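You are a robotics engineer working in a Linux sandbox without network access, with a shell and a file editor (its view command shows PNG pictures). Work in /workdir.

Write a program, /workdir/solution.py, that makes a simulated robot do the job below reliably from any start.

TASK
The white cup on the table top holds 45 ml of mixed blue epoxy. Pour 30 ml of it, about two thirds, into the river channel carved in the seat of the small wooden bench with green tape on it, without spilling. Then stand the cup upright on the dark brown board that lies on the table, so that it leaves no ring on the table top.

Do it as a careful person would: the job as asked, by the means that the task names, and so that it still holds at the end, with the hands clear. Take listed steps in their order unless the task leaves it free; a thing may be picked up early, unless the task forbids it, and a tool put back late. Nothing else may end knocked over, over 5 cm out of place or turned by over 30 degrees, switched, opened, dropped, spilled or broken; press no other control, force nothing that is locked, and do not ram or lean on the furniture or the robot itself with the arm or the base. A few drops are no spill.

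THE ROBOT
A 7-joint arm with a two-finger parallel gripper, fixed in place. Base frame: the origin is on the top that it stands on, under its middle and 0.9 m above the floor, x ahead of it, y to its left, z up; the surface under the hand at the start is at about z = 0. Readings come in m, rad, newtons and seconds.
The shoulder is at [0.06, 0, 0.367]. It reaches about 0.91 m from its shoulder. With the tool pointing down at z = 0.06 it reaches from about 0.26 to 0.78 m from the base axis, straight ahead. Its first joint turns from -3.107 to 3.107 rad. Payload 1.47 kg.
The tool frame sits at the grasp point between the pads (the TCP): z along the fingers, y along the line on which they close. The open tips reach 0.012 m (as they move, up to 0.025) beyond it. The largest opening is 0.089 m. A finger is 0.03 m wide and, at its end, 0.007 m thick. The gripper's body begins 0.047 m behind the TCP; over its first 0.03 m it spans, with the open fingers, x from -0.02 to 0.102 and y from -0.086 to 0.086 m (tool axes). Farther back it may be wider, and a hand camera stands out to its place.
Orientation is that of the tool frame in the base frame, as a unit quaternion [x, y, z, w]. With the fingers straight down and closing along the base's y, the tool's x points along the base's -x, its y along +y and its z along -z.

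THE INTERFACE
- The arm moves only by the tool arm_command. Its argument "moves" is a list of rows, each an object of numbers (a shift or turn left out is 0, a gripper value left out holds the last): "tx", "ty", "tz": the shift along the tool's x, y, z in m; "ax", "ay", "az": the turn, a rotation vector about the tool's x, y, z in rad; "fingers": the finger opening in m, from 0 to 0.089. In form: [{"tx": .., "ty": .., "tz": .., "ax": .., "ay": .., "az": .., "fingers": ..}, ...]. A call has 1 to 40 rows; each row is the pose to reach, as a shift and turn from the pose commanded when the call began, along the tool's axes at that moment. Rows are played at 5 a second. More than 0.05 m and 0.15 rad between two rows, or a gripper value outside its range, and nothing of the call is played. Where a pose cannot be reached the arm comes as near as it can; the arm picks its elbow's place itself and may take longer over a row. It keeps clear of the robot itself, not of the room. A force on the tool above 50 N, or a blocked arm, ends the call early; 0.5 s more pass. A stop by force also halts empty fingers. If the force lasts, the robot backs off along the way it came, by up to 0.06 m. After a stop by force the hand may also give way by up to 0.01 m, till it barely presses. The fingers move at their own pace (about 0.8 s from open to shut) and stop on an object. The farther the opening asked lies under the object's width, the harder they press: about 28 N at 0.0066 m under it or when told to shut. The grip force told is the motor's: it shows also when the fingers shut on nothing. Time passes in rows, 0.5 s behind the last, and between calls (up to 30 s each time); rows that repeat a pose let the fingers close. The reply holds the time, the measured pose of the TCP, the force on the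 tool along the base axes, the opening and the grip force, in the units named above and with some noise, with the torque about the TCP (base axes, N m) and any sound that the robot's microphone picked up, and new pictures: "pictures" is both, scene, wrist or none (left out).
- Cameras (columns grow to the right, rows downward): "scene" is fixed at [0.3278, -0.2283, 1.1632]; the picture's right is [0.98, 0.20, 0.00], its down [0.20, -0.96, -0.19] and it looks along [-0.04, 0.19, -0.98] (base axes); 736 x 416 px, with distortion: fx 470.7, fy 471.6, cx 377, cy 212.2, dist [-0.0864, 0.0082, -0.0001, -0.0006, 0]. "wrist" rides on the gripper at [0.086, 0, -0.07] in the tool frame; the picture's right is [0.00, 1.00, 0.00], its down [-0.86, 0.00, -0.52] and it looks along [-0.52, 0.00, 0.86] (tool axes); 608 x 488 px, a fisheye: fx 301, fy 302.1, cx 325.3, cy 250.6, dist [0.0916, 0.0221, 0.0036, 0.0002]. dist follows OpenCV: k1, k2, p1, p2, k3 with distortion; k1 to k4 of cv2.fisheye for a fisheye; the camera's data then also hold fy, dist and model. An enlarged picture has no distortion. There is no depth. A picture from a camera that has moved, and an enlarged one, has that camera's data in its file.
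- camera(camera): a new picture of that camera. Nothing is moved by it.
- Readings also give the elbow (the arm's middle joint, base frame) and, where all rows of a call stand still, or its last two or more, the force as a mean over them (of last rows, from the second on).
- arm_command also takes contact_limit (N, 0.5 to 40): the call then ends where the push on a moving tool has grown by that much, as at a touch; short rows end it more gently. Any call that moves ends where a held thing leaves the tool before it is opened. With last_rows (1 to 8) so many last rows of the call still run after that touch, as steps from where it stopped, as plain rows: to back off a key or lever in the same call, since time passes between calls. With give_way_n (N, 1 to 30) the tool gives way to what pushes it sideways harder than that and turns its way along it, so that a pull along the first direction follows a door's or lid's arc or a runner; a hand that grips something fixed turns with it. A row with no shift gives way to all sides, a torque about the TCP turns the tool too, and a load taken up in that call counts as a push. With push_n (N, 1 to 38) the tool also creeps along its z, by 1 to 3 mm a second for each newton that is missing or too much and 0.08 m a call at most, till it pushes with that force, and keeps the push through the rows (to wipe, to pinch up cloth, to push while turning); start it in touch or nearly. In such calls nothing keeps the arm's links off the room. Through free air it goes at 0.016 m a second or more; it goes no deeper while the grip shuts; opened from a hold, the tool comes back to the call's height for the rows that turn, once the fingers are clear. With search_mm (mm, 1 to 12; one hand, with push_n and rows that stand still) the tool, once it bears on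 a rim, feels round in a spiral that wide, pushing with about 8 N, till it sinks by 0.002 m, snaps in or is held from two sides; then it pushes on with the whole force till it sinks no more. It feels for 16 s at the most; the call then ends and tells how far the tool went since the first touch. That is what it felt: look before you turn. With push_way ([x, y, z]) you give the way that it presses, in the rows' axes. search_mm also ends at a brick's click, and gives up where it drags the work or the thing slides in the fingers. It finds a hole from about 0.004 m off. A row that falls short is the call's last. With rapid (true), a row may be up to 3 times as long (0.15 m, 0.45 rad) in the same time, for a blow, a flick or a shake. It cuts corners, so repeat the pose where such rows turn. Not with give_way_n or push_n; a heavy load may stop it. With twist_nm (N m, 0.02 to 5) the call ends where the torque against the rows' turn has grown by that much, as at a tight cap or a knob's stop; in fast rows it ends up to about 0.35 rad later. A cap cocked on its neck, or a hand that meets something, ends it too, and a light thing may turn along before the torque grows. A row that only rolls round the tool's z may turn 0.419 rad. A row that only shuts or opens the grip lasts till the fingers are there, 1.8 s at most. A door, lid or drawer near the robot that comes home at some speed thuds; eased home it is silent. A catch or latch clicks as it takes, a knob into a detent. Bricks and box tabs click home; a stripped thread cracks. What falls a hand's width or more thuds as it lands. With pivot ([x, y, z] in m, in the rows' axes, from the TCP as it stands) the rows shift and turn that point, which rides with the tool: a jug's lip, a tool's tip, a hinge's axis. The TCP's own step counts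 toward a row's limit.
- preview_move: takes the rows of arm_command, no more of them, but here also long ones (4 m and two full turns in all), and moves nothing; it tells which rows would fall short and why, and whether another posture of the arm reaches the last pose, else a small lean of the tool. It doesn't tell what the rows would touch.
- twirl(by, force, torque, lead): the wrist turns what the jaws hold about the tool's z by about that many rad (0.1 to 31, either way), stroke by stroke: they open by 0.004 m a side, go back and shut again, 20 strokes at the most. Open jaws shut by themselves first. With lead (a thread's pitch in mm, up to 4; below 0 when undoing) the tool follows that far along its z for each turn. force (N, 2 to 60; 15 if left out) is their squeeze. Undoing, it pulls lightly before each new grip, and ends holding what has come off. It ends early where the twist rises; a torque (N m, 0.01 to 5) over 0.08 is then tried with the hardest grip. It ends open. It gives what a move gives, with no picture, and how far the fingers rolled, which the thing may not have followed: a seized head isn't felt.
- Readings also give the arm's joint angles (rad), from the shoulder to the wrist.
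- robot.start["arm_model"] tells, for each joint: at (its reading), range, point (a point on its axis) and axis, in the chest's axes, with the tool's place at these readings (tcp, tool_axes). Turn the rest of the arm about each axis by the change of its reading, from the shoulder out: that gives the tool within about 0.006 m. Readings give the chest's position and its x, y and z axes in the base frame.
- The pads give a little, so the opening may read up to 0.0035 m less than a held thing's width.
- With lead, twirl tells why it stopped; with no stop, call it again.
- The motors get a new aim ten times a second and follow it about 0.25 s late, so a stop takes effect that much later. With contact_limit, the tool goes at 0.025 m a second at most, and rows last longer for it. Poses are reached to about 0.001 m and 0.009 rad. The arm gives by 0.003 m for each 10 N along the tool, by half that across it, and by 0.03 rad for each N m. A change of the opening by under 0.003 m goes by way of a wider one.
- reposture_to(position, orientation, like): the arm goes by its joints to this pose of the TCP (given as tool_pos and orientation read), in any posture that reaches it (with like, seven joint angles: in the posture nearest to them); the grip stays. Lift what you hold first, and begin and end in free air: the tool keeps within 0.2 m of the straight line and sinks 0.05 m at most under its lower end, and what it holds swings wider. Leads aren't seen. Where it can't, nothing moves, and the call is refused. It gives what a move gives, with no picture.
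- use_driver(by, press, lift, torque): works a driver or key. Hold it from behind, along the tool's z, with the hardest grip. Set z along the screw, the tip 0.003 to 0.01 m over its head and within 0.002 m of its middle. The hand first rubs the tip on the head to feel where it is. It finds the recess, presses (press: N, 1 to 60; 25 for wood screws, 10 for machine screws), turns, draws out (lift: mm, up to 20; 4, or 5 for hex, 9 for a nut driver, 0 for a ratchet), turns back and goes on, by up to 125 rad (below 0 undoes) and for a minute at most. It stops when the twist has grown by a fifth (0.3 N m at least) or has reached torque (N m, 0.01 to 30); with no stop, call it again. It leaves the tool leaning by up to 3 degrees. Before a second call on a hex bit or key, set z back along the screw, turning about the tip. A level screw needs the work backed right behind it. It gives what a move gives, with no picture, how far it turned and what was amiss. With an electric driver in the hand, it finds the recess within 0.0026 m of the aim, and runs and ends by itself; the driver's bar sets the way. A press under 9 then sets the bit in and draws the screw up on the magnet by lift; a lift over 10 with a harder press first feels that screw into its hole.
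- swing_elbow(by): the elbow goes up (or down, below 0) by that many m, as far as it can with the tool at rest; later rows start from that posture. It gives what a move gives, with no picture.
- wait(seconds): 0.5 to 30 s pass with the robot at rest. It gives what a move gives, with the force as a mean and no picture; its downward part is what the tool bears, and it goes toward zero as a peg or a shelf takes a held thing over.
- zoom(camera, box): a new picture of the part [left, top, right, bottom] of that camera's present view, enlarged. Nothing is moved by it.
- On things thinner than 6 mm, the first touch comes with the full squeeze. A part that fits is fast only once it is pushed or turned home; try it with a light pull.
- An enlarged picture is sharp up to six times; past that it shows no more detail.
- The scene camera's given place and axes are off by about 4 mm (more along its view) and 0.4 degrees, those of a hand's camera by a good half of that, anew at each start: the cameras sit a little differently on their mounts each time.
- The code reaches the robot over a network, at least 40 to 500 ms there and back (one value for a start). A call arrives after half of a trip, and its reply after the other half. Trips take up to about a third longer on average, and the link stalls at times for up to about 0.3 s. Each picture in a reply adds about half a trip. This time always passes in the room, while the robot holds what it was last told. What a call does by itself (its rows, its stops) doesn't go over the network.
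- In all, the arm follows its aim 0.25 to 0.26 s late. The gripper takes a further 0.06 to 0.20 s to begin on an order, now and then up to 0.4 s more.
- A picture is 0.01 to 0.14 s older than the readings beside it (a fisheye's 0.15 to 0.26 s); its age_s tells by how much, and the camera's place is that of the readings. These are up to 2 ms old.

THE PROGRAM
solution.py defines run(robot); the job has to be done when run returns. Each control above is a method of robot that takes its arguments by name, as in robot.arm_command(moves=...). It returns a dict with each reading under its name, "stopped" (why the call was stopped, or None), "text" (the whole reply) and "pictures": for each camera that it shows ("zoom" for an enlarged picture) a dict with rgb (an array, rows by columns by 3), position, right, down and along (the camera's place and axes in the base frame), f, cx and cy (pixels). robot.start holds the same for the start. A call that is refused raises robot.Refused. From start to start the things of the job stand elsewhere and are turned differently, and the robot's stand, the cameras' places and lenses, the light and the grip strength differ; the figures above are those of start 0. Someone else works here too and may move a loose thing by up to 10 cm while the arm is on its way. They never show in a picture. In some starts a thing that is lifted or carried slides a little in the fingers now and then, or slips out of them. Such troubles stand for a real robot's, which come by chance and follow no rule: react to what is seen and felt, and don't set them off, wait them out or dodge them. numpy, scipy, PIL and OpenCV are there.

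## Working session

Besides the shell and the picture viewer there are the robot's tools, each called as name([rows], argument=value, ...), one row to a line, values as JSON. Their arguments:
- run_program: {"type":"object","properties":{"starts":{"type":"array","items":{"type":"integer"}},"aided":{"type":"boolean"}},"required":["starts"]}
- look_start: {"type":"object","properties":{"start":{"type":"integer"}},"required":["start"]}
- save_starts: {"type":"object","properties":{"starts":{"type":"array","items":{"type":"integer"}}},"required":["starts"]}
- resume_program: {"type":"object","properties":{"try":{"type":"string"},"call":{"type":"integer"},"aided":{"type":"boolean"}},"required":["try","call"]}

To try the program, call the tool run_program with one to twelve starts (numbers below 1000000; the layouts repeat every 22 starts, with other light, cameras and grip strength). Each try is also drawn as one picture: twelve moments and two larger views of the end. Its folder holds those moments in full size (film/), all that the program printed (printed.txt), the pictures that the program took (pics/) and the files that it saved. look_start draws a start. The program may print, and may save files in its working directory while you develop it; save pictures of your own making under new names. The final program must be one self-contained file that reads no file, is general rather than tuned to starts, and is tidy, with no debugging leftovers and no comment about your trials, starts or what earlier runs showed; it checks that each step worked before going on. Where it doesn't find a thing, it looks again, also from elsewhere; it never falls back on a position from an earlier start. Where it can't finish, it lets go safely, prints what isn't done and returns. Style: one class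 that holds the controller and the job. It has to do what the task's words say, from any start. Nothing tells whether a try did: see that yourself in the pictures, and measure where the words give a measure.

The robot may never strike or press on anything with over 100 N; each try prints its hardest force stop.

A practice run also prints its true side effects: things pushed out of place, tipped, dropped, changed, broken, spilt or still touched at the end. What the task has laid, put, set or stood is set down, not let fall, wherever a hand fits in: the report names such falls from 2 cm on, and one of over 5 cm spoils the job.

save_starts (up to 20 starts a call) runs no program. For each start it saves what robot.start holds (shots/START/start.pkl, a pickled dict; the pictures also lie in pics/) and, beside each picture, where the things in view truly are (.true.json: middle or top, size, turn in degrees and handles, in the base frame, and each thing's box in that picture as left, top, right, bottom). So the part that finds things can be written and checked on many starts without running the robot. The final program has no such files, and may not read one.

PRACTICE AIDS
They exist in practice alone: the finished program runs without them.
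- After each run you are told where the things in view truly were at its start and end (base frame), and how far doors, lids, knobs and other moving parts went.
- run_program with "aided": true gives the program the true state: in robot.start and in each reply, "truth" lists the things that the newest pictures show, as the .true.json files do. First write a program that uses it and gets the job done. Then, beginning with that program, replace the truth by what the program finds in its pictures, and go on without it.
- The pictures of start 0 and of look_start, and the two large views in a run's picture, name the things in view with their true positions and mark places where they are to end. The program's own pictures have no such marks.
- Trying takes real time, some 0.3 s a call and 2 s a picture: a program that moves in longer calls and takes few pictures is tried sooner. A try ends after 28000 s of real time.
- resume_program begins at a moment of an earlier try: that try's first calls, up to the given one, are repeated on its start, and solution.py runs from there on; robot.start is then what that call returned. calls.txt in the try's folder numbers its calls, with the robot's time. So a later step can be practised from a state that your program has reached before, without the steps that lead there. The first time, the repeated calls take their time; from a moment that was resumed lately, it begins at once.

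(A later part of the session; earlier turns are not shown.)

```bash
cd /workdir && cat src/d_class.py src/e_plan.py
```

```text
# ---------------------------------------------------------------- the controller and the job

class CupUnclear(RuntimeError):
    """The hand's camera could not measure the cup."""


class EpoxyJob:
    """Moves the arm, looks, plans and does the job.

    A step that fails raises RuntimeError and is tried again; a thing that can't be found from
    anywhere raises LookupError and ends the job.
    """

    def __init__(self, robot):
        self.robot = robot
        self.arm = read_arm(robot.start)
        self.read(robot.start)
        self.cup = self.bench = self.board = None
        self.lost = {"cup", "bench", "board"}
        self.seen_full, self.seen_free = np.zeros((2, *ROOM_SHAPE), bool)
        self.clutter = np.ones(ROOM_SHAPE)
        self.wrist_fit, self.scene_shift = (0.2, np.zeros(3)), np.zeros(3)
        self.opening, self.hold = OPEN, None
        self.volume = FULL_ML
        self.poured = self.on_board = False

    # ------------------------------------------------------------ moving

    def read(self, reply):
        self.reply = reply
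        self.position = np.array(reply["tool_pos"], float)
        self.orientation = Rotation.from_quat(reply["orientation"]).as_matrix()
        self.joints = np.array(reply["joint angles"], float)

    def play(self, positions, orientations, **options):
        """One call that passes through these poses, a row for each."""
        shifts = (positions - self.position) @ self.orientation
        turns = Rotation.from_matrix(self.orientation.T @ orientations).as_rotvec()
        rows = [dict(zip(("tx", "ty", "tz", "ax", "ay", "az"), map(float, row)))
                for row in np.hstack([shifts, turns])]
        self.read(self.robot.arm_command(moves=rows, **options))
        return self.reply["stopped"]

    def try_move(self, path, stride=0.035, swing=0.1, **options):
        """Follow a path with eased starts and stops. Gives the reason if it ends early."""
        positions = np.vstack([self.position, np.reshape(path[0], (-1, 3))])
        turns = Rotation.from_matrix(np.vstack([[self.orientation], np.reshape(path[1], (-1, 3, 3))]))
        lengths = np.maximum(np.linalg.norm(np.diff(positions, axis=0), axis=1) / stride,
                             (turns[:-1].inv() * turns[1:]).magnitude() / swing)
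        run = np.r_[0, np.cumsum(lengths + 1e-6)]
        ends = np.linspace(0, run[-1], 1 + int(np.ceil(run[-1] / 36)))
        for begin, end in zip(ends, ends[1:]):
            count = int(np.ceil(end - begin)) + 3
            pace = np.minimum(np.minimum(np.arange(count), np.arange(count)[::-1]) + 1, 3)
            at = np.minimum(begin + (end - begin) * np.cumsum(pace) / pace.sum(), end)
            stopped = self.play(np.stack([np.interp(at, run, axis) for axis in positions.T], 1),
                                Slerp(run, turns)(at).as_matrix(), **options)
            if stopped:
                return stopped
        if np.linalg.norm(self.position - positions[-1]) > 0.015:
            return "it fell short of its goal"
        return None

    def move(self, path, **options):
        """Follow a path to its end. It goes on after a stop for a cup that slid but is still held."""
        positions, orientations = np.reshape(path[0], (-1, 3)), np.reshape(path[1], (-1, 3, 3))
        for _ in range(4):
            stopped = self.try_move((positions, orientations), **options)
            self.check_grip()
            if not stopped:
                return
            if "left the tool" not in stopped:
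                break
            reached = (np.linalg.norm(positions - self.position, axis=1)
                       + 0.1 * np.linalg.norm(orientations - self.orientation, axis=(1, 2))).argmin()
            positions, orientations = positions[reached:], orientations[reached:]
        raise RuntimeError(f"the arm stopped: {stopped}")

    def grip(self, opening):
        self.opening = opening
        self.read(self.robot.arm_command(moves=[{"fingers": opening}] * 5))

    def pause(self, seconds):
        self.read(self.robot.wait(seconds=seconds))

    def gripping(self):
        """Whether the fingers press on something. A low reading is checked, as it may be noise."""
        for _ in range(3):
            if self.reply["grip_force"] > SLACK:
                return True
            self.pause(0.5)
        return False

    def check_grip(self):
        """Tighten a grip that has gone slack, and make sure that the cup is still there."""
        if self.hold is not None and not self.gripping():
            self.grip(self.opening - TIGHTEN)
            if not self.gripping():
                self.hold = None
                raise RuntimeError("the cup is not in the fingers")

    def cup_pose(self):
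        """Foot and attitude of the cup in the hand."""
        attitude = self.orientation @ self.hold[1].T
        return self.position - attitude @ self.hold[0], attitude

    def carrying(self):
        """Foot and facing of the upright cup in the hand."""
        foot, attitude = self.cup_pose()
        return foot, np.arctan2(-attitude[0, 1], attitude[1, 1])

    def hand(self):
        return HAND if self.hold is None else hand_with_cup(self.hold)

    # ------------------------------------------------------------ looking

    def look(self, camera, box=None):
        """A view from this camera, or an enlarged part of it."""
        if box is None:
            picture = self.robot.camera(camera=camera)["pictures"][camera]
        else:
            picture = self.robot.zoom(camera=camera, box=box)["pictures"]["zoom"]
        hand = HAND if self.hold is None else hand_with_cup(self.hold, CUP_OUTLINE)
        middles, radii = body_balls(self.arm, self.joints[None], hand)
        view = make_view(picture, middles[0], radii)
        if camera == "scene":
            view["position"] += self.scene_shift
        else:
            if box is None and self.hold is None and self.opening == OPEN:
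                self.wrist_fit = max(self.wrist_fit, camera_error(view, self.position, self.orientation),
                                     key=lambda fit: fit[0])
            view["position"] += self.orientation @ self.wrist_fit[1]
        return view

    def look_closer(self, view, points):
        box = box_round(view, points)
        if box is None:
            raise RuntimeError("the cup is out of the hand camera's sight")
        return self.look("wrist", box)

    def support(self, point):
        """The height of what lies under a point: the seat, the board or the table top."""
        for place, half, top in ((self.bench, SEAT_HALF, SEAT_HEIGHT), (self.board, BOARD_HALF, BOARD_HEIGHT)):
            if place is not None and box_distance(point, place, half, 1) < 0:
                return top
        return 0.0

    def find(self, name, view):
        """The place of the bench, the board or the standing cup in a view, or None."""
        if name == "cup":
            spots = [spot_cup(view, self.volume, base) for base in (0.0, BOARD_HEIGHT, SEAT_HEIGHT)]
            spots = [(score, foot) for score, foot in spots
                     if foot is not None and abs(foot[2] - self.support(foot)) < 0.001]
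            return max(spots, key=lambda spot: spot[0], default=(0, None))[1]
        spot, fit = (spot_bench, fit_bench) if name == "bench" else (spot_board, fit_board)
        for guess in (spot(view), getattr(self, name)):
            place = None if guess is None else fit(view, guess, 70)
            if place is not None:
                return place
        return None

    def look_round(self, *names):
        """Bring these things' places and the clutter up to date, as far as they show from here."""
        views = [self.look("scene"), self.look("wrist")]
        for name in sorted(names):
            place, near = (self.find(name, view) for view in views)
            if place is None or name == "cup" and near is not None:
                place = near
            elif name == "board" and near is not None and np.linalg.norm((near - place)[:2]) < 0.03:
                # The hand's camera is the truer one, so the scene camera's place is drawn toward it.
                shift = 0.6 * (near - place) * (1, 1, 0)
                place, self.scene_shift = place + shift, self.scene_shift + shift
            if place is not None:
                setattr(self, name, place)
                self.lost.discard(name)
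        self.map_clutter(views)

    def map_clutter(self, views):
        """A cell counts as full where it seemed so in some view, and no view saw through it."""
        cells = ROOM_CORNER + ROOM_CELL * np.moveaxis(np.indices(ROOM_SHAPE), 0, -1)
        flat = cells.reshape(ROOM_SHAPE[0], -1, 3)
        for view in views:
            seen = visible(view, flat).reshape(ROOM_SHAPE)
            heights = sample(view, clutter_heights(view, self.board), flat).reshape(ROOM_SHAPE)
            self.seen_full |= seen & (heights > cells[..., 2])
            self.seen_free |= seen & (heights <= cells[..., 2])
        if self.hold is None and self.cup is not None:
            self.seen_free |= post_distance(cells, self.cup, RIM_RADIUS + 0.005, 0, 1) < 0
        full = self.seen_full & ~self.seen_free
        if full.any():
            self.clutter = ndimage.distance_transform_edt(~full) * ROOM_CELL

    def survey(self, *names):
        """Look for these things, and swing the arm round to look again while any is missing."""
        self.look_round(*names)
        shoulder = self.arm["points"][0] * (1, 1, 0)
        for bearing in (0.8, 0.0, -0.8, -1.5, 1.5):
            missing = self.lost.intersection(names)
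            if not missing:
                return
            turns = about_z(np.linspace(0, bearing - np.arctan2(*(self.position - shoulder)[1::-1]), 12))
            path = (shoulder + turns @ (self.position - shoulder))[None], (turns @ self.orientation)[None]
            if np.isfinite(self.follow(self.joints, path, self.hand())[1][0]):
                self.move(path)
                self.look_round(*missing)
        if self.lost.intersection(names):
            raise LookupError("found no " + " and no ".join(sorted(self.lost.intersection(names))))

    def centre_cup(self):
        """The standing cup's place, from the edge of its epoxy or, if that is hidden, from its rim."""
        view = self.look("wrist")
        foot = self.find("cup", view)
        if foot is not None:
            level, radius = pool_of(self.volume)
            close = self.look_closer(view, foot + ring(radius + 0.015, level))
            sights = trace_pool(close, foot + level * UP, np.eye(3), radius, 0.012, 0.001)
            shift = fit_circle(close["position"], sights, foot + level * UP, radius, 40)
        if foot is None or shift is None:
            foot = self.cup
            sights = trace_rim(view, foot + CUP_HEIGHT * UP, np.eye(3), 0.012, 0.003)
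            shift = fit_circle(view["position"], sights, foot + CUP_HEIGHT * UP, RIM_RADIUS, 60)
        if shift is None:
            raise RuntimeError("the cup does not show where it stood")
        return foot + shift

    def oval(self):
        return 0 if self.opening == OPEN else np.interp(self.reply["grip_force"], GRIP_FORCES, OVALS)

    def gauge_cup(self):
        """Measure how the cup sits in the hand. Gives the view."""
        for _ in range(2):
            view = self.look("wrist")
            pose = track_cup(view, *self.cup_pose(), self.oval())
            if pose is not None:
                foot, attitude = pose
                self.hold = (self.position - foot) @ attitude, attitude.T @ self.orientation
                return view
        raise CupUnclear("the cup does not show clearly between the fingers")

    def look_past_cup(self):
        """A view from the hand, which also brings the hold up to date if the cup shows clearly."""
        try:
            return self.gauge_cup()
        except CupUnclear:
            return self.look("wrist")

    def recheck(self, name, view):
        """The bench's or the board's place anew, from what shows of it round the cup and the hand.

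        The place stays where too little is in sight to tell.
        """
        fit, half, height, least = {"bench": (fit_bench, SEAT_HALF, SEAT_HEIGHT, 36),
                                    "board": (fit_board, BOARD_HALF, BOARD_HEIGHT, 14)}[name]
        edge, hidden = on_thing(getattr(self, name), outline(half)[0][None], height), True
        for camera, least in (("wrist", least), ("scene", 1.8 * least)):
            view = view if camera == "wrist" else self.look(camera)
            if self.hold is None:
                view = make_view(view, self.cup + CUP_OUTLINE[:, :3], CUP_OUTLINE[:, 3])
            place = fit(view, getattr(self, name), least)
            if place is not None:
                setattr(self, name, place)
                return
            hidden &= visible(view, edge).sum() < 2 * least
        if not hidden:
            self.lost.add(name)
            raise RuntimeError(f"the {name} does not show under the cup")

    # ------------------------------------------------------------ planning

    def posture_cost(self, joints, hand, cup_place=None):
        """How tight these postures are against limits and things; infinite where they touch."""
        middles, radii = body_balls(self.arm, joints, hand)
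        owner = np.r_[self.arm["owner"], np.full(len(hand), 6)]
        moving, link, far = owner > 0, (owner > 0) & (owner < 6), (owner > 3)

        def gap(distance, part):
            return (distance(middles[:, part]) - radii[part]).min(1)

        def apart(first, second):
            offsets = middles[:, first, None] - middles[:, None, second]
            return (np.linalg.norm(offsets, axis=-1) - radii[first, None] - radii[second]).min((1, 2))

        def things(points):
            distance = np.full(points.shape[:-1], 1.0)
            if self.bench is not None:
                distance = box_distance(points, self.bench, SEAT_HALF + 0.003, SEAT_HEIGHT + 0.003)
            return distance

        def stand(points):
            return np.minimum.reduce([box_distance(points, *PLATE),
                                      post_distance(points, MAST, 0.03, 0, 0.8),
                                      post_distance(points, MAST, 0.08, 0.78, 0.95)])

        def clutter(points):
            cells = np.moveaxis((points - ROOM_CORNER) / ROOM_CELL, -1, 0)
            return ndimage.map_coordinates(self.clutter, cells, order=1, mode="nearest")

        links = np.minimum(gap(things, link), gap(lambda p: p[..., 2] - BOARD_HEIGHT, link))
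        if cup_place is not None:
            links = np.minimum(links, gap(
                lambda p: post_distance(p, cup_place, RIM_RADIUS, 0, cup_place[2] + CUP_HEIGHT + 0.01), link))
        fingers = gap(things, owner == 6)
        bare = (owner == 6) & (np.arange(len(owner)) < len(self.arm["owner"]) + len(HAND))
        itself = np.minimum.reduce([gap(stand, moving), apart(far, owner < 2),
                                    apart(bare, (owner > 1) & (owner < 5))])
        limit = np.minimum(joints - self.arm["limits"][:, 0], self.arm["limits"][:, 1] - joints).min(1)
        bend = joints[:, 3] - STRAIGHT_ELBOW
        loose = gap(clutter, link | bare)
        cost = (4 * shortfall(links, 0.07) + 0.3 * shortfall(links, 0.17) + 2 * shortfall(fingers, 0.035)
                + 2 * shortfall(itself, 0.04) + 1.5 * shortfall(limit, 0.35) + shortfall(bend, 0.6)
                + shortfall(loose, 0.03))
        free = (links > 0.012) & (fingers > 0.008) & (itself > 0) & (limit > 0.04) & (bend > 0.08)
        return np.where(free, cost, np.inf)

    def follow(self, joints, path, hand, cup_place=None):
        """Play candidate paths on the arm's model. Gives the last postures and each path's cost."""
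        count, steps = path[0].shape[:2]
        joints = np.array(np.broadcast_to(joints, (count, 7)))
        worst, travel = np.zeros(count), np.zeros(count)
        for step in range(steps):
            alive = np.flatnonzero(np.isfinite(worst))
            if not len(alive):
                break
            moved = joints[alive]
            for _ in range(4):
                motion, error = step_toward(self.arm, moved, path[0][alive, step], path[1][alive, step])
                moved = moved + motion
            stride = abs(moved - joints[alive]).max(1)
            cost = self.posture_cost(moved, hand, cup_place) + 4 * np.maximum(stride - 0.35, 0)
            worst[alive] = np.maximum(worst[alive], np.where(error < 0.002, cost, np.inf))
            travel[alive] += stride
            joints[alive] = moved
        return joints, worst + 0.05 * travel

    def grasp_options(self):
        """Ways to take the cup, the best for each pitch first, with the postures that they need."""
        shoulder = self.arm["points"][0]
        foot = self.cup
        bearing = np.arctan2(*(foot - shoulder)[1::-1])
        seeds = np.array([(bearing - swing / 2, 0.5, swing, 1.8, roll, flex, 0)
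                          for swing in (-1, 0, 1)
                          for roll, flex in ((0, -0.3), (-1.6, 0.9), (1.6, 0.9), (-1.3, -0.8),
                                             (1.3, -0.8), (0, 1.5))])
        facing = np.repeat(bearing + np.arange(-180, 180, 15) * DEG, len(seeds))
        feet = np.tile(foot, (len(facing), 1))
        options = []
        for pitch in PITCHES:
            hold = hold_at(pitch)
            leave = leave_path(hold, feet, facing)
            joints = np.tile(seeds, (len(facing) // len(seeds), 1))
            for _ in range(40):
                motion, error = step_toward(self.arm, joints, leave[0][:, 0], leave[1][:, 0], 1e-3)
                joints = wrap(joints + motion)
            good = np.flatnonzero(error < 0.001)
            above, going = self.follow(joints[good], (leave[0][good], leave[1][good]), HAND, foot)
            lift = lift_path(hold, feet[good], facing[good], np.linspace(foot[2] + 0.02, CARRY_HEIGHT, 6))
            lifted, lifting = self.follow(joints[good], lift, hand_with_cup(hold))
            coming = np.max([self.posture_cost(self.joints + share * (above - self.joints), HAND, foot)
                             for share in np.linspace(0.15, 0.85, 6)], 0)
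            costs = (going + 0.5 * lifting + 8 * (pitch - PITCHES[0]) + 0.2 * np.minimum(coming, 10)
                     + 0.01 * abs(above - self.joints).sum(1))
            options += [{"cost": cost, "pitch": pitch, "facing": face, "above": a, "lifted": b}
                        for cost, face, a, b in zip(costs, facing[good], above, lifted)
                        if np.isfinite(cost)]
        distinct = []
        for option in sorted(options, key=lambda option: option["cost"]):
            peers = [other for other in distinct if other["pitch"] == option["pitch"]]
            if all(abs(option["lifted"] - other["lifted"]).max() > 0.35 for other in peers):
                distinct.append({**option, "rank": len(peers)})
        return sorted(distinct, key=lambda option: option["rank"])

    def pour_options(self, joints, hold, foot, facing, coarse=False):
        """Ways to pour from this carrying pose, best first."""
        shares = (0.2, 0.35, 0.52, 0.7) if coarse else (0.14, 0.2, 0.28, 0.36, 0.44, 0.52, 0.62, 0.72, 0.8)
        share, way, side = (a.ravel() for a in np.meshgrid(
            shares, np.arange(0, 360, 20 if coarse else 10) * DEG, (-POUR_SIDE, POUR_SIDE)))
        local, run = along_channel(share)
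        target = on_thing(self.bench, local, SEAT_HEIGHT)
        way = way + self.bench[2] + run
        tilt = tilt_path(hold, target, way, way - side, np.linspace(0, LAST_TILT, 8))
        wrists = tilt[0] - WRIST_LENGTH * tilt[1][..., 2] - self.arm["points"][0]
        near = np.flatnonzero(np.linalg.norm(wrists, axis=-1).max(1) < WRIST_REACH)
        share, way, side, run, target = (a[near] for a in (share, way, side, run, target))
        over = target - RIM_RADIUS * heading(way) + (CARRY_HEIGHT - SEAT_HEIGHT) * UP
        hand = hand_with_cup(hold)
        carry = carry_path(hold, self.arm["points"][0], foot, facing, over, way - side)
        upright, carrying = self.follow(joints, carry, hand)
        good = np.flatnonzero(np.isfinite(carrying))
        costs = np.full(len(near), np.inf)
        costs[good] = carrying[good] + self.follow(
            upright[good], (tilt[0][near[good]], tilt[1][near[good]]), hand)[1]
        costs += 3 * (share - 0.48) ** 2 + 0.25 * np.sin(way - self.bench[2] - run) ** 2
        return [{"cost": costs[i], "share": share[i], "way": way[i], "facing": way[i] - side[i],
                 "foot": over[i], "upright": upright[i]}
                for i in np.argsort(costs)[:12] if np.isfinite(costs[i])]

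    def standing_costs(self, joints, hold, foot, facing, spots, to_facings):
        """The cost of carrying the cup to each spot, standing it there and leaving it."""
        over = spots * (1, 1, 0) + CARRY_HEIGHT * UP
        down = join(carry_path(hold, self.arm["points"][0], foot, facing, over, to_facings),
                    lift_path(hold, spots, to_facings, np.linspace(CARRY_HEIGHT, spots[0, 2] - 0.004, 7)))
        standing, costs = self.follow(joints, down, hand_with_cup(hold))
        good = np.flatnonzero(np.isfinite(costs))
        costs[good] += 0.5 * self.follow(
            standing[good], leave_path(hold, spots[good], to_facings[good]), HAND)[1]
        return costs

    def place_options(self, joints, hold, foot, facing, coarse=False):
        """Ways to stand the cup on the board from this carrying pose, best first."""
        along, to_facing = (a.ravel() for a in np.meshgrid(
            np.linspace(-0.14, 0.14, 5 if coarse else 15), np.arange(0, 360, 15) * DEG))
        spots = on_thing(self.board, np.stack([along, 0 * along], -1), BOARD_HEIGHT)
        over = spots + (CARRY_HEIGHT - BOARD_HEIGHT) * UP
        costs = (self.standing_costs(joints, hold, foot, facing, spots, to_facing)
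                 + 30 * along ** 2 + 0.3 * np.cos(to_facing - self.board[2]) ** 2)
        return [{"cost": costs[i], "facing": to_facing[i], "foot": over[i]}
                for i in np.argsort(costs)[:12] if np.isfinite(costs[i])]

    def plan_grasps(self):
        """Grasps from which the pour and the setting down can follow, best first."""
        plans = []
        for grasp in self.grasp_options()[:30]:
            best = min((plan["total"] for plan in plans), default=np.inf)
            if grasp["rank"] >= 2 and best < 2.5 or grasp["rank"] >= 4 and plans:
                break
            hold = hold_at(grasp["pitch"])
            pours = self.pour_options(grasp["lifted"], hold, np.r_[self.cup[:2], CARRY_HEIGHT],
                                      grasp["facing"], coarse=True)
            for pour in pours[:2]:
                places = self.place_options(pour["upright"], hold, pour["foot"], pour["facing"], coarse=True)
                if places:
                    plans.append({**grasp, "total": grasp["cost"] + pour["cost"] + places[0]["cost"],
                                  "pour": pour, "place": places[0]})
                    break
        return sorted(plans, key=lambda plan: plan["total"])
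```

```bash
cd /workdir && cat src/f_job.py; cat dev/h1.py dev/x7.py
```

```text
    # ------------------------------------------------------------ taking the cup

    def go_above_cup(self):
        """Bring the open hand above the cup in a posture that suits the whole job; gives the plan."""
        for plan in self.plan_grasps():
            positions, orientations = leave_path(hold_at(plan["pitch"]), self.cup[None],
                                                 np.array([plan["facing"]]))
            try:
                self.read(self.robot.reposture_to(
                    position=positions[0, -1].tolist(), like=plan["above"].tolist(),
                    orientation=Rotation.from_matrix(orientations[0, -1]).as_quat().tolist()))
            except self.robot.Refused:
                continue
            if not self.reply["stopped"] and abs(self.joints - plan["above"]).max() < 0.5:
                return plan
        raise RuntimeError("found no way to take the cup")

    def take_cup(self):
        self.lost.add("cup")
        self.survey("cup", "bench", "board")
        plan = self.go_above_cup()
        hold, facing = hold_at(plan["pitch"]), np.array([plan["facing"]])
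        planned = self.cup
        self.look_round("cup", "bench", "board")
        path = backward(leave_path(hold, self.cup[None], facing))
        if (np.linalg.norm(self.cup - planned) > 0.04
                or self.follow(self.joints, path, HAND, self.cup)[1][0] > plan["cost"] + 0.6):
            raise RuntimeError("the way down to the cup has changed")
        self.move((path[0][0, :-4], path[1][0, :-4]))

        planned, self.cup = self.cup, self.centre_cup()
        if np.linalg.norm(self.cup - planned) > 0.025:
            raise RuntimeError("the cup has been moved")
        path = backward(leave_path(hold, self.cup[None], facing))
        self.move((path[0][0, -4:], path[1][0, -4:]), stride=0.005, contact_limit=4)
        self.close_on_cup(hold, facing[0])

        self.move(self.foot_over(self.cup, 0.02), stride=0.006)
        self.move(self.foot_over(self.cup, CARRY_HEIGHT - self.cup[2]), stride=0.03)

    def close_on_cup(self, hold, facing):
        """With the open fingers round the cup: set them true, and grip it lightly."""
        self.hold = hold
        try:
            self.gauge_cup()
            self.cup = np.r_[self.cup_pose()[0][:2], self.cup[2]]
        finally:
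            self.hold = None
        self.move(tool_for(hold, self.cup, about_z(facing)), stride=0.003)
        self.grip(SHUT)
        self.hold, self.on_board = hold, False
        self.check_grip()

    def foot_over(self, spot, height):
        """The pose that brings the cup's foot to this height over a spot, with the hand unturned."""
        return self.position + spot + height * UP - self.cup_pose()[0], self.orientation

    # ------------------------------------------------------------ pouring

    def excess(self):
        return self.volume - (FULL_ML - POUR_ML)

    def carry(self, hold, foot, facing):
        self.move(carry_path(hold, self.arm["points"][0], *self.carrying(),
                             foot[None], np.array([facing])), stride=0.03)

    def go_over_bench(self):
        """Carry the cup to where it can be tipped over the channel; gives that way to pour."""
        self.gauge_cup()
        self.survey("bench")
        options = self.pour_options(self.joints, self.hold, *self.carrying())
        if not options:
            self.stand_cup()
            raise RuntimeError("the channel is out of reach with this grip")
        option = next((option for option in options[:4] if self.place_options(
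            option["upright"], steep_enough(self.hold), option["foot"], option["facing"], coarse=True)), options[0])
        planned = self.bench
        self.carry(self.hold, option["foot"], option["facing"])
        self.look_round("bench")
        if np.linalg.norm(self.bench[:2] - planned[:2]) > 0.025:
            raise RuntimeError("the bench has been moved")
        return option

    def measure_content(self):
        """Hold the cup truly upright and read what is in it, if enough of the epoxy shows."""
        for _ in range(3):
            self.pause(2)
            view = self.gauge_cup()
            foot, attitude = self.cup_pose()
            if attitude[2, 2] > np.cos(1.5 * DEG):
                close = self.look_closer(view, foot + ring(0.04, pool_of(self.volume)[0]))
                reading, count = fit_pool(close, foot, attitude, self.oval(), self.volume)
                if count >= 50:
                    self.volume = reading
                return
            self.move(tool_for(self.hold, foot, about_z(self.carrying()[1])), swing=0.05)

    def tilt(self, option, start, end, swing):
        """Tip the cup from one tilt to another, with its lip over the channel all the way."""
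        target = on_thing(self.bench, along_channel(option["share"])[0], SEAT_HEIGHT)
        self.move(tilt_path(self.hold, target[None], np.array([option["way"]]),
                            np.array([option["facing"]]), np.linspace(start, end, 8)[1:]),
                  stride=0.02, swing=swing)

    def pour_once(self, option, deepest):
        """Tip the cup by stages, minding the channel and how the cup sits, and stand it up again."""
        self.gauge_cup()
        self.tilt(option, 0, AIM_TILT, 0.08)
        self.recheck("bench", self.look_past_cup())
        tilt, onset = AIM_TILT, np.interp(self.volume, LEFT_ML, TILTS) - 4 * DEG
        for goal, swing, dwell in ((onset, 0.05, 0.5), (deepest - 2 * DEG, 0.005, 1), (deepest, 0.005, DWELL)):
            self.volume = min(self.volume, np.interp(-goal, -TILTS, LEFT_ML))
            self.tilt(option, tilt, goal, swing)
            self.pause(dwell)
            self.look_past_cup()
            tilt = goal
        self.tilt(option, tilt, DRIP_TILT, 0.05)
        self.pause(1.5)
        self.tilt(option, DRIP_TILT, 0, 0.08)

    def pour(self):
        """Pour to the tilt that leaves a third in the cup, measure, and pour again if need be."""
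        option = self.go_over_bench()
        if self.volume < FULL_ML:
            self.measure_content()
        deepest = aimed = np.interp(FULL_ML - POUR_ML, LEFT_ML, TILTS)
        for _ in range(4):
            if self.excess() < TOLERANCE_ML:
                self.poured = True
                return
            self.pour_once(option, deepest)
            self.measure_content()
            lag = aimed - np.interp(self.volume, LEFT_ML, TILTS)
            deepest = min(deepest + np.clip(0.7 * lag, 0, 2 * DEG), LAST_TILT)
        raise RuntimeError("the pour did not come to its measure")

    # ------------------------------------------------------------ setting the cup down

    def stand_cup(self):
        """Stand the cup on the board, let go, and see that it stands there."""
        self.survey("board")
        hold = steep_enough(self.hold)
        options = self.place_options(self.joints, hold, *self.carrying())
        if not options:
            raise RuntimeError("the board is out of reach")
        over, planned = options[0]["foot"], self.board
        self.carry(hold, over, options[0]["facing"])
        self.look_round("board")
        if np.linalg.norm(self.board[:2] - planned[:2]) > 0.025:
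            raise RuntimeError("the board has been moved")
        for height in (0.045, 0.02):
            self.move(self.foot_over(along_board(self.board, over), height), stride=0.03)
            self.recheck("board", self.look_past_cup())
        self.set_down(along_board(self.board, over))
        self.move((self.position + 0.1 * UP, self.orientation))
        self.cup = self.centre_cup()
        self.recheck("board", self.look("wrist"))
        self.withdraw()
        if box_distance(self.cup, self.board, BOARD_HALF, 1) > 0.004 - FOOT_RADIUS:
            raise RuntimeError("the cup is not wholly on the board")
        self.on_board = True

    def set_down(self, spot):
        """Lower the cup until the spot stops it, open, and draw the fingers back."""
        self.move(self.foot_over(spot, 0.012), stride=0.005)
        for _ in range(4):
            self.try_move(self.foot_over(spot, -0.006), stride=0.0015, contact_limit=1)
            self.look_past_cup()
            foot, attitude = self.cup_pose()
            if abs(foot[2] - FOOT_RADIUS * np.hypot(*attitude[:2, 2]) - spot[2]) < 0.0035:
                self.cup, self.hold = np.r_[foot[:2], spot[2]], None
                self.grip(OPEN)
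                self.move((self.position - STANDOFF * self.orientation[:, 2], self.orientation), stride=0.01)
                return
            self.check_grip()
        raise RuntimeError("the cup found no footing")

    def put_back(self):
        """Stand the cup where it was taken from."""
        hold, facings = steep_enough(self.hold), np.arange(0, 360, 15) * DEG
        costs = self.standing_costs(self.joints, hold, *self.carrying(),
                                    np.tile(self.cup, (len(facings), 1)), facings)
        if not np.isfinite(costs.min()):
            raise RuntimeError("the cup's first place is out of reach")
        self.carry(hold, np.r_[self.cup[:2], CARRY_HEIGHT], facings[costs.argmin()])
        self.move(self.foot_over(self.cup, 0.04), stride=0.03)
        self.look_past_cup()
        self.set_down(self.cup)
        self.withdraw()

    def withdraw(self):
        rise = max(CLEAR_HEIGHT - self.position[2], 0)
        self.try_move((self.position + rise * UP, self.orientation))

    # ------------------------------------------------------------ the whole job

    def attempt(self, step):
        """Do a step, and recover if it fails. Gives the trouble, or None."""
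        try:
            step()
            return None
        except (RuntimeError, LookupError, self.robot.Refused) as trouble:
            print(f"Trouble: {trouble}.")
            for remedy in (self.right_cup, self.clear_hand):
                with suppress(RuntimeError, self.robot.Refused):
                    remedy()
            return trouble

    def right_cup(self):
        """Bring a held cup upright at the carrying height."""
        if self.hold is not None:
            foot, attitude = self.cup_pose()
            mouth = foot + CUP_HEIGHT * attitude[:, 2]
            self.move(tool_for(self.hold, np.r_[mouth[:2], CARRY_HEIGHT], about_z(self.carrying()[1])),
                      stride=0.02, swing=0.06)
            self.pause(1)

    def clear_hand(self):
        """Open an empty hand and draw it back and up."""
        if self.hold is None:
            self.grip(OPEN)
            if self.position[2] < CLEAR_HEIGHT - 0.01 and self.orientation[2, 2] < 0:
                self.try_move((self.position - STANDOFF * self.orientation[:, 2], self.orientation), stride=0.01)
            self.withdraw()

    def finish(self):
        """Do what is left of the job."""
        if self.hold is None:
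            self.take_cup()
        if not self.poured:
            self.pour()
        self.stand_cup()

    def run(self):
        troubles = []
        while len(troubles) < 10:
            trouble = self.attempt(self.finish)
            troubles.append(str(trouble))
            if trouble is None or isinstance(trouble, LookupError) or troubles.count(str(trouble)) > 3:
                break
            if troubles.count(str(trouble)) == 2 and not self.poured and self.hold is not None:
                self.attempt(self.stand_cup)  # The next attempt then begins with a fresh grip.
        for step in (self.stand_cup, self.put_back, self.put_back):
            if self.hold is not None:
                self.attempt(step)
        gone = FULL_ML - self.volume
        print(f"Poured about {gone:.0f} ml into the channel." if self.poured and abs(gone - POUR_ML) < 5 else
              f"Not done: {POUR_ML:.0f} ml were to be poured; about {gone:.0f} ml have left the cup.")
        print("The cup stands on the board." if self.on_board else "Not done: the cup is not on the board.")


def run(robot):
    EpoxyJob(robot).run()


# ---- development hooks
import pickle, time, traceback
SAY = open('say.txt', 'w') if __name__ != 'solution' or __import__('os').getcwd() != '/workdir' else None


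class Spy:
    loud = True

    def __init__(self, robot):
        self.robot, self.start, self.Refused, self.truth, self.n, self.t = robot, robot.start, robot.Refused, {}, 0, 0
        self.log, self.gap, self.name = open('log.txt', 'w'), 1, 'start'
        self.note(robot.start)

    def note(self, r):
        for t in r.get('truth') or []:
            self.truth[t['name']] = t
        self.t = r.get('time_s', self.t)
        for l in r.get('text', '').split('\n'):
            if 'heard' in l: print('   !!', self.n, l)
        if 'finger_gap' in r:
            if self.log: self.log.write(f"{self.n} {self.t} {self.name} gap {r['finger_gap']} f {r['grip_force']} pos {r['tool_pos']} F {r['ft_force']} {[(t['centre'], t['tilt']) for t in r.get('truth') or [] if 'cup' in t['name']]}\n"); self.log.flush()
            if self.loud and 0.05 < r['finger_gap'] < self.gap - 0.00055 < 0.08 and self.name != 'grip': print('   !! slide', self.n, self.t, self.gap, r['finger_gap'], r['grip_force'])
            self.gap = r['finger_gap']
        if self.loud and r.get('stopped') and 'as much as was asked' not in r['stopped']: print('   !! stopped', self.n, r['stopped'][:60])

    def __getattr__(self, name):
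        def call(**k):
            self.n += 1; self.name = 'grip' if 'fingers' in k.get('moves', [{}])[0] else name
            r = getattr(self.robot, name)(**k)
            self.note(r)
            return r
        return call


def _err(j):
    T = j.robot.truth; o = ''
    def e(p, t, per):
        d = rotate(about_z(-t[2]), np.r_[(p - t)[:2], 0]) * 1000
        return f"{d[0]:.1f} {d[1]:.1f} {wrap(per * (p[2] - t[2])) / per / DEG:.1f}"
    if 'mixing cup' in T:
        t = T['mixing cup']
        if j.hold is not None:
            f, a = j.cup_pose(); o += f" held {np.round((f + a[:, 2] * .047 - t['centre']) * 1000, 1)} tilt {np.degrees(np.arccos(min(a[2, 2], 1))):.1f}/{t['tilt']}"
        elif j.cup is not None:
            o += f" cup {np.round((j.cup + UP * .047 - t['centre']) * 1000, 1)}"
    if 'model bench' in T and j.bench is not None:
        t = T['model bench']; o += ' bench ' + e(j.bench, np.r_[t['centre'][:2], t['yaw'] * DEG], 1)
    if 'walnut offcut' in T and j.board is not None:
        t = T['walnut offcut']; o += ' board ' + e(j.board, np.r_[t['centre'][:2], (t['yaw'] + 90) * DEG], 2)
    return o


class Dev(EpoxyJob):
    def say(self, what):
        print(f"[{self.robot.n:3d} {self.robot.t:6.1f}] {what} | gap {self.reply['finger_gap']} f {self.reply['grip_force']} |{_err(self)}", file=SAY, flush=True)

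    def look(self, camera, box=None):
        v = super().look(camera, box)
        pickle.dump({'view': {k: x for k, x in v.items() if k not in ('log', 'clear')}, 'pos': self.position, 'R': self.orientation, 'q': self.joints,
                     'hold': self.hold, 'bench': self.bench, 'board': self.board, 'cup': self.cup, 'volume': self.volume, 'truth': dict(self.robot.truth), 'camera': camera, 'box': box},
                    open(f'v{self.robot.n:03d}.pkl', 'wb'))
        return v

    def look_round(self, *n):
        super().look_round(*n); self.say(f'look_round {n} lost {self.lost} off {np.round(np.array(self.camera_offsets) * 1000, 1)}')

    def go_above_cup(self):
        p = super().go_above_cup()
        self.say(f"above total {p['total']:.2f} cost {p['cost']:.2f} pitch {p['pitch'] / DEG:.0f} facing {p['facing'] / DEG:.0f} dq {np.round(self.joints - p['above'], 2)}"); return p

    def centre_cup(self):
        old = self.cup; self.cup = c = super().centre_cup(); self.say('centre_cup'); self.cup = old; return c

    def gauge_cup(self, base=None):
        r = super().gauge_cup(base)
        self.say(f"gauge {r:.2f} full {self.full_reading or 0:.2f} hold {np.round(self.hold[0] * 1000, 1)} up {np.round(self.hold[1][2], 3)} sq {(width_at(self.hold) - self.reply['finger_gap']) * 1000:.1f}"); return r

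    def sits_still(self, view):
        r = super().sits_still(view)
        self.say(f"still {r} {np.round((self.mark_rim(view) - self.rim_mark) * 1000, 1)}")
        if not r: print('   !! not still', self.robot.n)
        return r

    def grip(self, opening):
        g = self.reply['finger_gap'], self.reply['grip_force']
        super().grip(opening); self.say(f'grip {opening:.4f}')
        if opening < SHUT: print('   !! tighten', self.robot.n, g, f'sq {(width_at(self.hold) - g[0]) * 1000:.1f}', f'{opening:.4f}', self.reply['finger_gap'], self.reply['grip_force'])

    def check_board(self):
        n = self.robot.n + 1; old = self.board
        super().check_board(); self.say(f"check_board {'wrist' if n == self.robot.n else 'hidden' if old is self.board else 'scene'}")

    def measure_content(self):
        super().measure_content(); self.say(f'VOLUME {self.volume:.1f}')

    def go_over_bench(self):
        o = super().go_over_bench()
        self.say(f"over cost {o['cost']:.2f} share {o['share']} side {(o['way'] - o['facing']) / DEG:.0f} dq {np.round(self.joints - o['upright'], 2)}"); return o

    def take_aim(self, view):
        super().take_aim(view); self.say('aim')

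    def tilt(self, option, start, end, swing):
        super().tilt(option, start, end, swing)
        if swing < 0.01: self.say(f'tilt {end / DEG:.1f}')

    def set_down(self, spot, facing):
        self.say(f'set_down {np.round(spot, 4)}'); super().set_down(spot, facing); self.say('down')

    def right_cup(self):
        print('   at', [f'{f.name}:{f.lineno}' for f in traceback.extract_tb(__import__('sys').exc_info()[2])]); super().right_cup(); self.say('recovered')


def run(robot):
    j = Dev(Spy(robot)); j.run(); j.say('end')


class Weigh(Dev):
    def weigh(self):
        f = []
        for _ in range(16):
            self.pause(30); f.append(self.reply['mean force'][2])
        return np.mean(f)

    def set_down(self, spot, facing):
        w = self.weigh()
        super().set_down(spot, facing)
        z = self.weigh()
        print(f'WEIGH {z - w:.3f} N (zero {z:.3f}) = {45 - (0.557 - (z - w)) / 0.0112:.1f} ml; gauge {self.volume:.1f} full {self.full_reading}')


def run(robot):
    j = Weigh(Spy(robot)); j.run(); j.say('end')
```

```bash
cd /workdir && cat src/c_vision.py
```

```text
# ---------------------------------------------------------------- pictures
# A view is a camera's picture with "log" (its colours' logarithms) and "clear" (1 where the
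# robot and what it holds do not block the sight).

def camera_axes(view):
    return np.array([view["right"], view["down"], view["along"]], float)


def focal(view):
    return np.array([view["f"], view.get("fy", view["f"])], float)


def project(view, points):
    """Pixels of base frame points."""
    seen = (points - view["position"]) @ camera_axes(view).T
    if view.get("model") == "fisheye":
        side = np.hypot(seen[..., 0], seen[..., 1]) + 1e-12
        angle = np.arctan2(side, seen[..., 2])
        bent = angle * np.polyval(np.r_[view["dist"][::-1], 1], angle ** 2)
        flat = seen[..., :2] * (bent / side)[..., None]
    else:
        flat = seen[..., :2] / np.maximum(seen[..., 2:], 1e-3)
        if view.get("dist") is not None:
            k1, k2, _, _, k3 = view["dist"]
            square = np.minimum((flat ** 2).sum(-1, keepdims=True), 2.0)
            flat = flat * np.polyval([k3, k2, k1, 1], square)
    return flat * focal(view) + (view["cx"], view["cy"])


def rays(view, pixels):
    """Unit directions, in the base frame, of pixels."""
    flat = ((pixels - (view["cx"], view["cy"])) / focal(view)).reshape(-1, 1, 2)
    if view.get("model") == "fisheye":
        flat = cv2.fisheye.undistortPoints(flat, np.eye(3), np.array(view["dist"], float))
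    elif view.get("dist") is not None:
        flat = cv2.undistortPoints(flat, np.eye(3), np.array(view["dist"], float))
    flat = flat.reshape(pixels.shape)
    ways = np.concatenate([flat, np.ones_like(flat[..., :1])], -1) @ camera_axes(view)
    return ways / np.linalg.norm(ways, axis=-1, keepdims=True)


def blocked(eye, ways, middles, radii):
    """Which lines of sight from the eye pass through one of the balls."""
    offsets = middles - eye
    distance = np.linalg.norm(offsets, axis=-1)
    outside = distance > radii + 0.012
    cone = np.sqrt(1 - (radii[outside] / distance[outside]) ** 2)
    return (ways @ (offsets[outside] / distance[outside, None]).T > cone).any(-1)


def make_view(picture, middles, radii):
    """A view of a picture, or of another view, in which these balls block the sight."""
    view = dict(picture, position=np.array(picture["position"], float))
    height, width = picture["rgb"].shape[:2]
    pixels = np.stack(np.meshgrid(np.linspace(1.5, width - 2.5, width // 4),
                                  np.linspace(1.5, height - 2.5, height // 4)), -1)
    clear = ~blocked(view["position"], rays(view, pixels), middles, radii + 0.004)
    view["clear"] = cv2.resize(clear.astype(np.float32), (width, height)) * picture.get("clear", 1)
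    view["clear"][picture["rgb"].max(-1) < 3] = 0
    view["log"] = np.log(picture["rgb"].astype(np.float32) + 8)
    return view


def sample(view, image, points):
    """An image of this view, read where the points (rows by columns by 3) show; 0 outside it."""
    pixels = project(view, points).astype(np.float32)
    return cv2.remap(image, pixels[..., 0], pixels[..., 1], cv2.INTER_LINEAR)


def visible(view, points):
    return sample(view, view["clear"], points) > 0.99


def blur(image, sigma):
    return cv2.GaussianBlur(image, (0, 0), sigma)


def ramp(value, low, high):
    return np.clip((value - low) / (high - low), 0, 1)


def box_round(view, points):
    """The part of the picture that shows these points, or None where they lie outside it."""
    pixels = project(view, points).reshape(-1, 2)
    size = np.array(view["rgb"].shape[1::-1])
    low, high = np.maximum(pixels.min(0), 0), np.minimum(pixels.max(0), size - 1)
    return [int(v) for v in (*low, *high)] if (high - low).min() > 20 else None


def colours(view):
    """Lightness, warmth (red over blue) and yellowness, against the white of the table top."""
    log = blur(view["log"], 0.7)
    light, spread = log.mean(-1), np.ptp(log, axis=-1)
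    plain = (view["clear"] > 0.99) & (spread < 0.22) & (log.max(-1) < np.log(258))
    plain |= not plain.any()
    white = np.median(log[plain & (light >= np.percentile(light[plain], 90) - 0.3)], 0)
    red, green, blue = np.moveaxis(log - white.astype(np.float32), -1, 0)
    return (red + green + blue) / 3, red - blue, green - blue


# ---------------------------------------------------------------- finding things on the table

def search_table(view, height, images, shapes, judge, yaws):
    """The best place for a flat shape at this height, and its score.

    `shapes` gives masks for points in the thing's frame. `judge` scores the images' means
    under them, and gets the share of the first mask that is in sight.
    """
    plane = on_thing((0.5, 0, 0), grid((0.75, 0.95), 0.007), height)
    patch = grid((0.2, 0.2), 0.007)
    size = [fft.next_fast_len(n + len(patch), True) for n in plane.shape[:2]]
    middle = tuple(slice(len(patch) // 2, len(patch) // 2 + n) for n in plane.shape[:2])
    seen = visible(view, plane).astype(np.float32)
    layers = fft.rfft2([sample(view, blur(image.astype(np.float32), 1), plane) * seen
                        for image in images] + [seen], size)
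    best = (-np.inf, None)
    for yaw in yaws:
        masks = np.array(shapes(on_thing((0, 0, -yaw), -patch, 0)[..., :2]), np.float32)
        masks = fft.rfft2(masks / masks.sum((1, 2), keepdims=True), size)

        def spread(layer, mask):
            return fft.irfft2(layers[layer] * masks[mask], size)[middle]

        shares = [spread(-1, mask) for mask in range(len(masks))]
        score = judge(lambda layer, mask: spread(layer, mask) / np.maximum(shares[mask], 0.05),
                      shares[0])
        cell = np.unravel_index(score.argmax(), score.shape)
        best = max(best, (float(score[cell]), np.r_[plane[cell][:2], yaw]), key=lambda b: b[0])
    return best


def beyond(local, half):
    return (abs(local) - half).max(-1)


def spot_bench(view):
    """The rough place of the bench: a pale wooden seat with the darker channel in it."""
    light, warm, yellow = colours(view)
    wood = ramp(warm, 0.15, 0.26) * ramp(light, -0.95, -0.7) * ramp(yellow, 0.03, 0.1)

    def shapes(local):
        out, off = beyond(local, SEAT_HALF), channel_distance(local)
        inside = out < -0.004
        return (inside, (out > 0.004) & (out < 0.02), inside & (off < CHANNEL_HALF),
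                inside & (off > CHANNEL_HALF + 0.003) & (off < CHANNEL_HALF + 0.02))

    def judge(mean, share):
        channel = np.clip(mean(1, 3) - mean(1, 2), -0.2, 0.2)
        return (mean(0, 0) - 0.5 * mean(0, 1) + 2 * channel) * ramp(share, 0.2, 0.6)

    score, place = search_table(view, SEAT_HEIGHT, (wood, np.clip(light, -0.9, 0.3)), shapes, judge,
                                np.arange(0, 360, 5) * DEG)
    return place if score > 1.1 else None


def spot_board(view):
    """The rough place of the board: a dark brown strip on the white table."""
    light, warm, yellow = colours(view)
    brown = ramp(warm, 0.15, 0.28) * ramp(-light, 0.4, 0.6) * ramp(yellow, -0.04, 0.03)
    table = ramp(light, -0.6, -0.35) * (1 - ramp(warm, 0.15, 0.3))

    def shapes(local):
        out = beyond(local, BOARD_HALF)
        return out < -0.003, (out > 0.006) & (out < 0.025)

    def judge(mean, share):
        return (mean(0, 0) - mean(0, 1)) * ramp(mean(1, 1), 0.1, 0.4) * ramp(share, 0.2, 0.6)

    score, place = search_table(view, BOARD_HEIGHT, (brown, table), shapes, judge,
                                np.arange(0, 180, 3) * DEG)
    return place if score > 0.7 else None


def spot_cup(view, volume, base):
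    """A score and the rough place of a cup's foot at this height: blue with white wall all round."""
    light, warm, _ = colours(view)
    level, radius = pool_of(volume)
    blue = (ramp(-warm, 0.25, 0.6) * view["clear"]).astype(np.float32)
    white = (ramp(light, -1.1, -0.7) * (1 - ramp(abs(warm), 0.15, 0.3))).astype(np.float32)
    _, _, stats, middles = cv2.connectedComponentsWithStats((blue > 0.5).astype(np.uint8))
    pool = np.vstack([ring(r * radius, level, 16) for r in (0.3, 0.6, 0.85)])
    wall = np.vstack([ring(radius + 0.008, level), ring(0.037, 0.08), ring(0.042, 0.09)])
    shifts = on_thing((0, 0, 0), grid((0.03, 0.03), 0.002), 0).reshape(-1, 1, 3)
    best = (0.45, None)
    for way in rays(view, middles)[1:][stats[1:, cv2.CC_STAT_AREA] > 25]:
        middle = view["position"] + way * (base + level - view["position"][2]) / min(way[2], -1e-3)
        if np.hypot(*middle[:2]) > 1.1 or middle[0] < -0.2:
            continue
        feet = middle - level * UP + shifts
        to_eye = view["position"] - middle
        at_rim = pool + to_eye * (CUP_HEIGHT - level) / to_eye[2]
        open_pool = pool[np.hypot(at_rim[:, 0], at_rim[:, 1]) < RIM_RADIUS]
        if len(open_pool) < 12:
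            continue
        on_pool = wall + to_eye * (level - wall[:, 2:]) / to_eye[2]
        open_wall = wall[np.hypot(on_pool[:, 0], on_pool[:, 1]) > radius + 0.004]
        whiteness = sample(view, white, feet + open_wall).mean(1)
        score = np.sqrt(sample(view, blue, feet + open_pool).mean(1)) * ramp(whiteness, 0.6, 1)
        best = max(best, (score.max(), feet[score.argmax(), 0]), key=lambda b: b[0])
    return best


def clutter_heights(view, board):
    """For each pixel, how tall the thing may be that shows there: wood lies low, tools do not."""
    light, warm, yellow = colours(view)
    wooden = (warm > 0.15) & (yellow > 0.3 * warm) & (light > -1)
    tall = ~wooden & ((light < -1) | (np.ptp([warm, yellow, 0 * warm], axis=0) > 0.3))
    heights = np.float32(0.055 * wooden + 0.11 * tall)
    if board is not None:
        edge = on_thing(board, outline(BOARD_HALF + 0.008)[0], BOARD_HEIGHT / 2)
        cv2.fillPoly(heights, [project(view, edge)[np.argsort(np.arctan2(*in_thing(board, edge)))]
                               .clip(-1e4, 1e4).astype(np.int32)], 0)
    speck = max(round(0.009 * view["f"] / view["position"][2]), 1)
    return ndimage.grey_dilation(ndimage.grey_opening(heights, speck), 2 * speck)
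```

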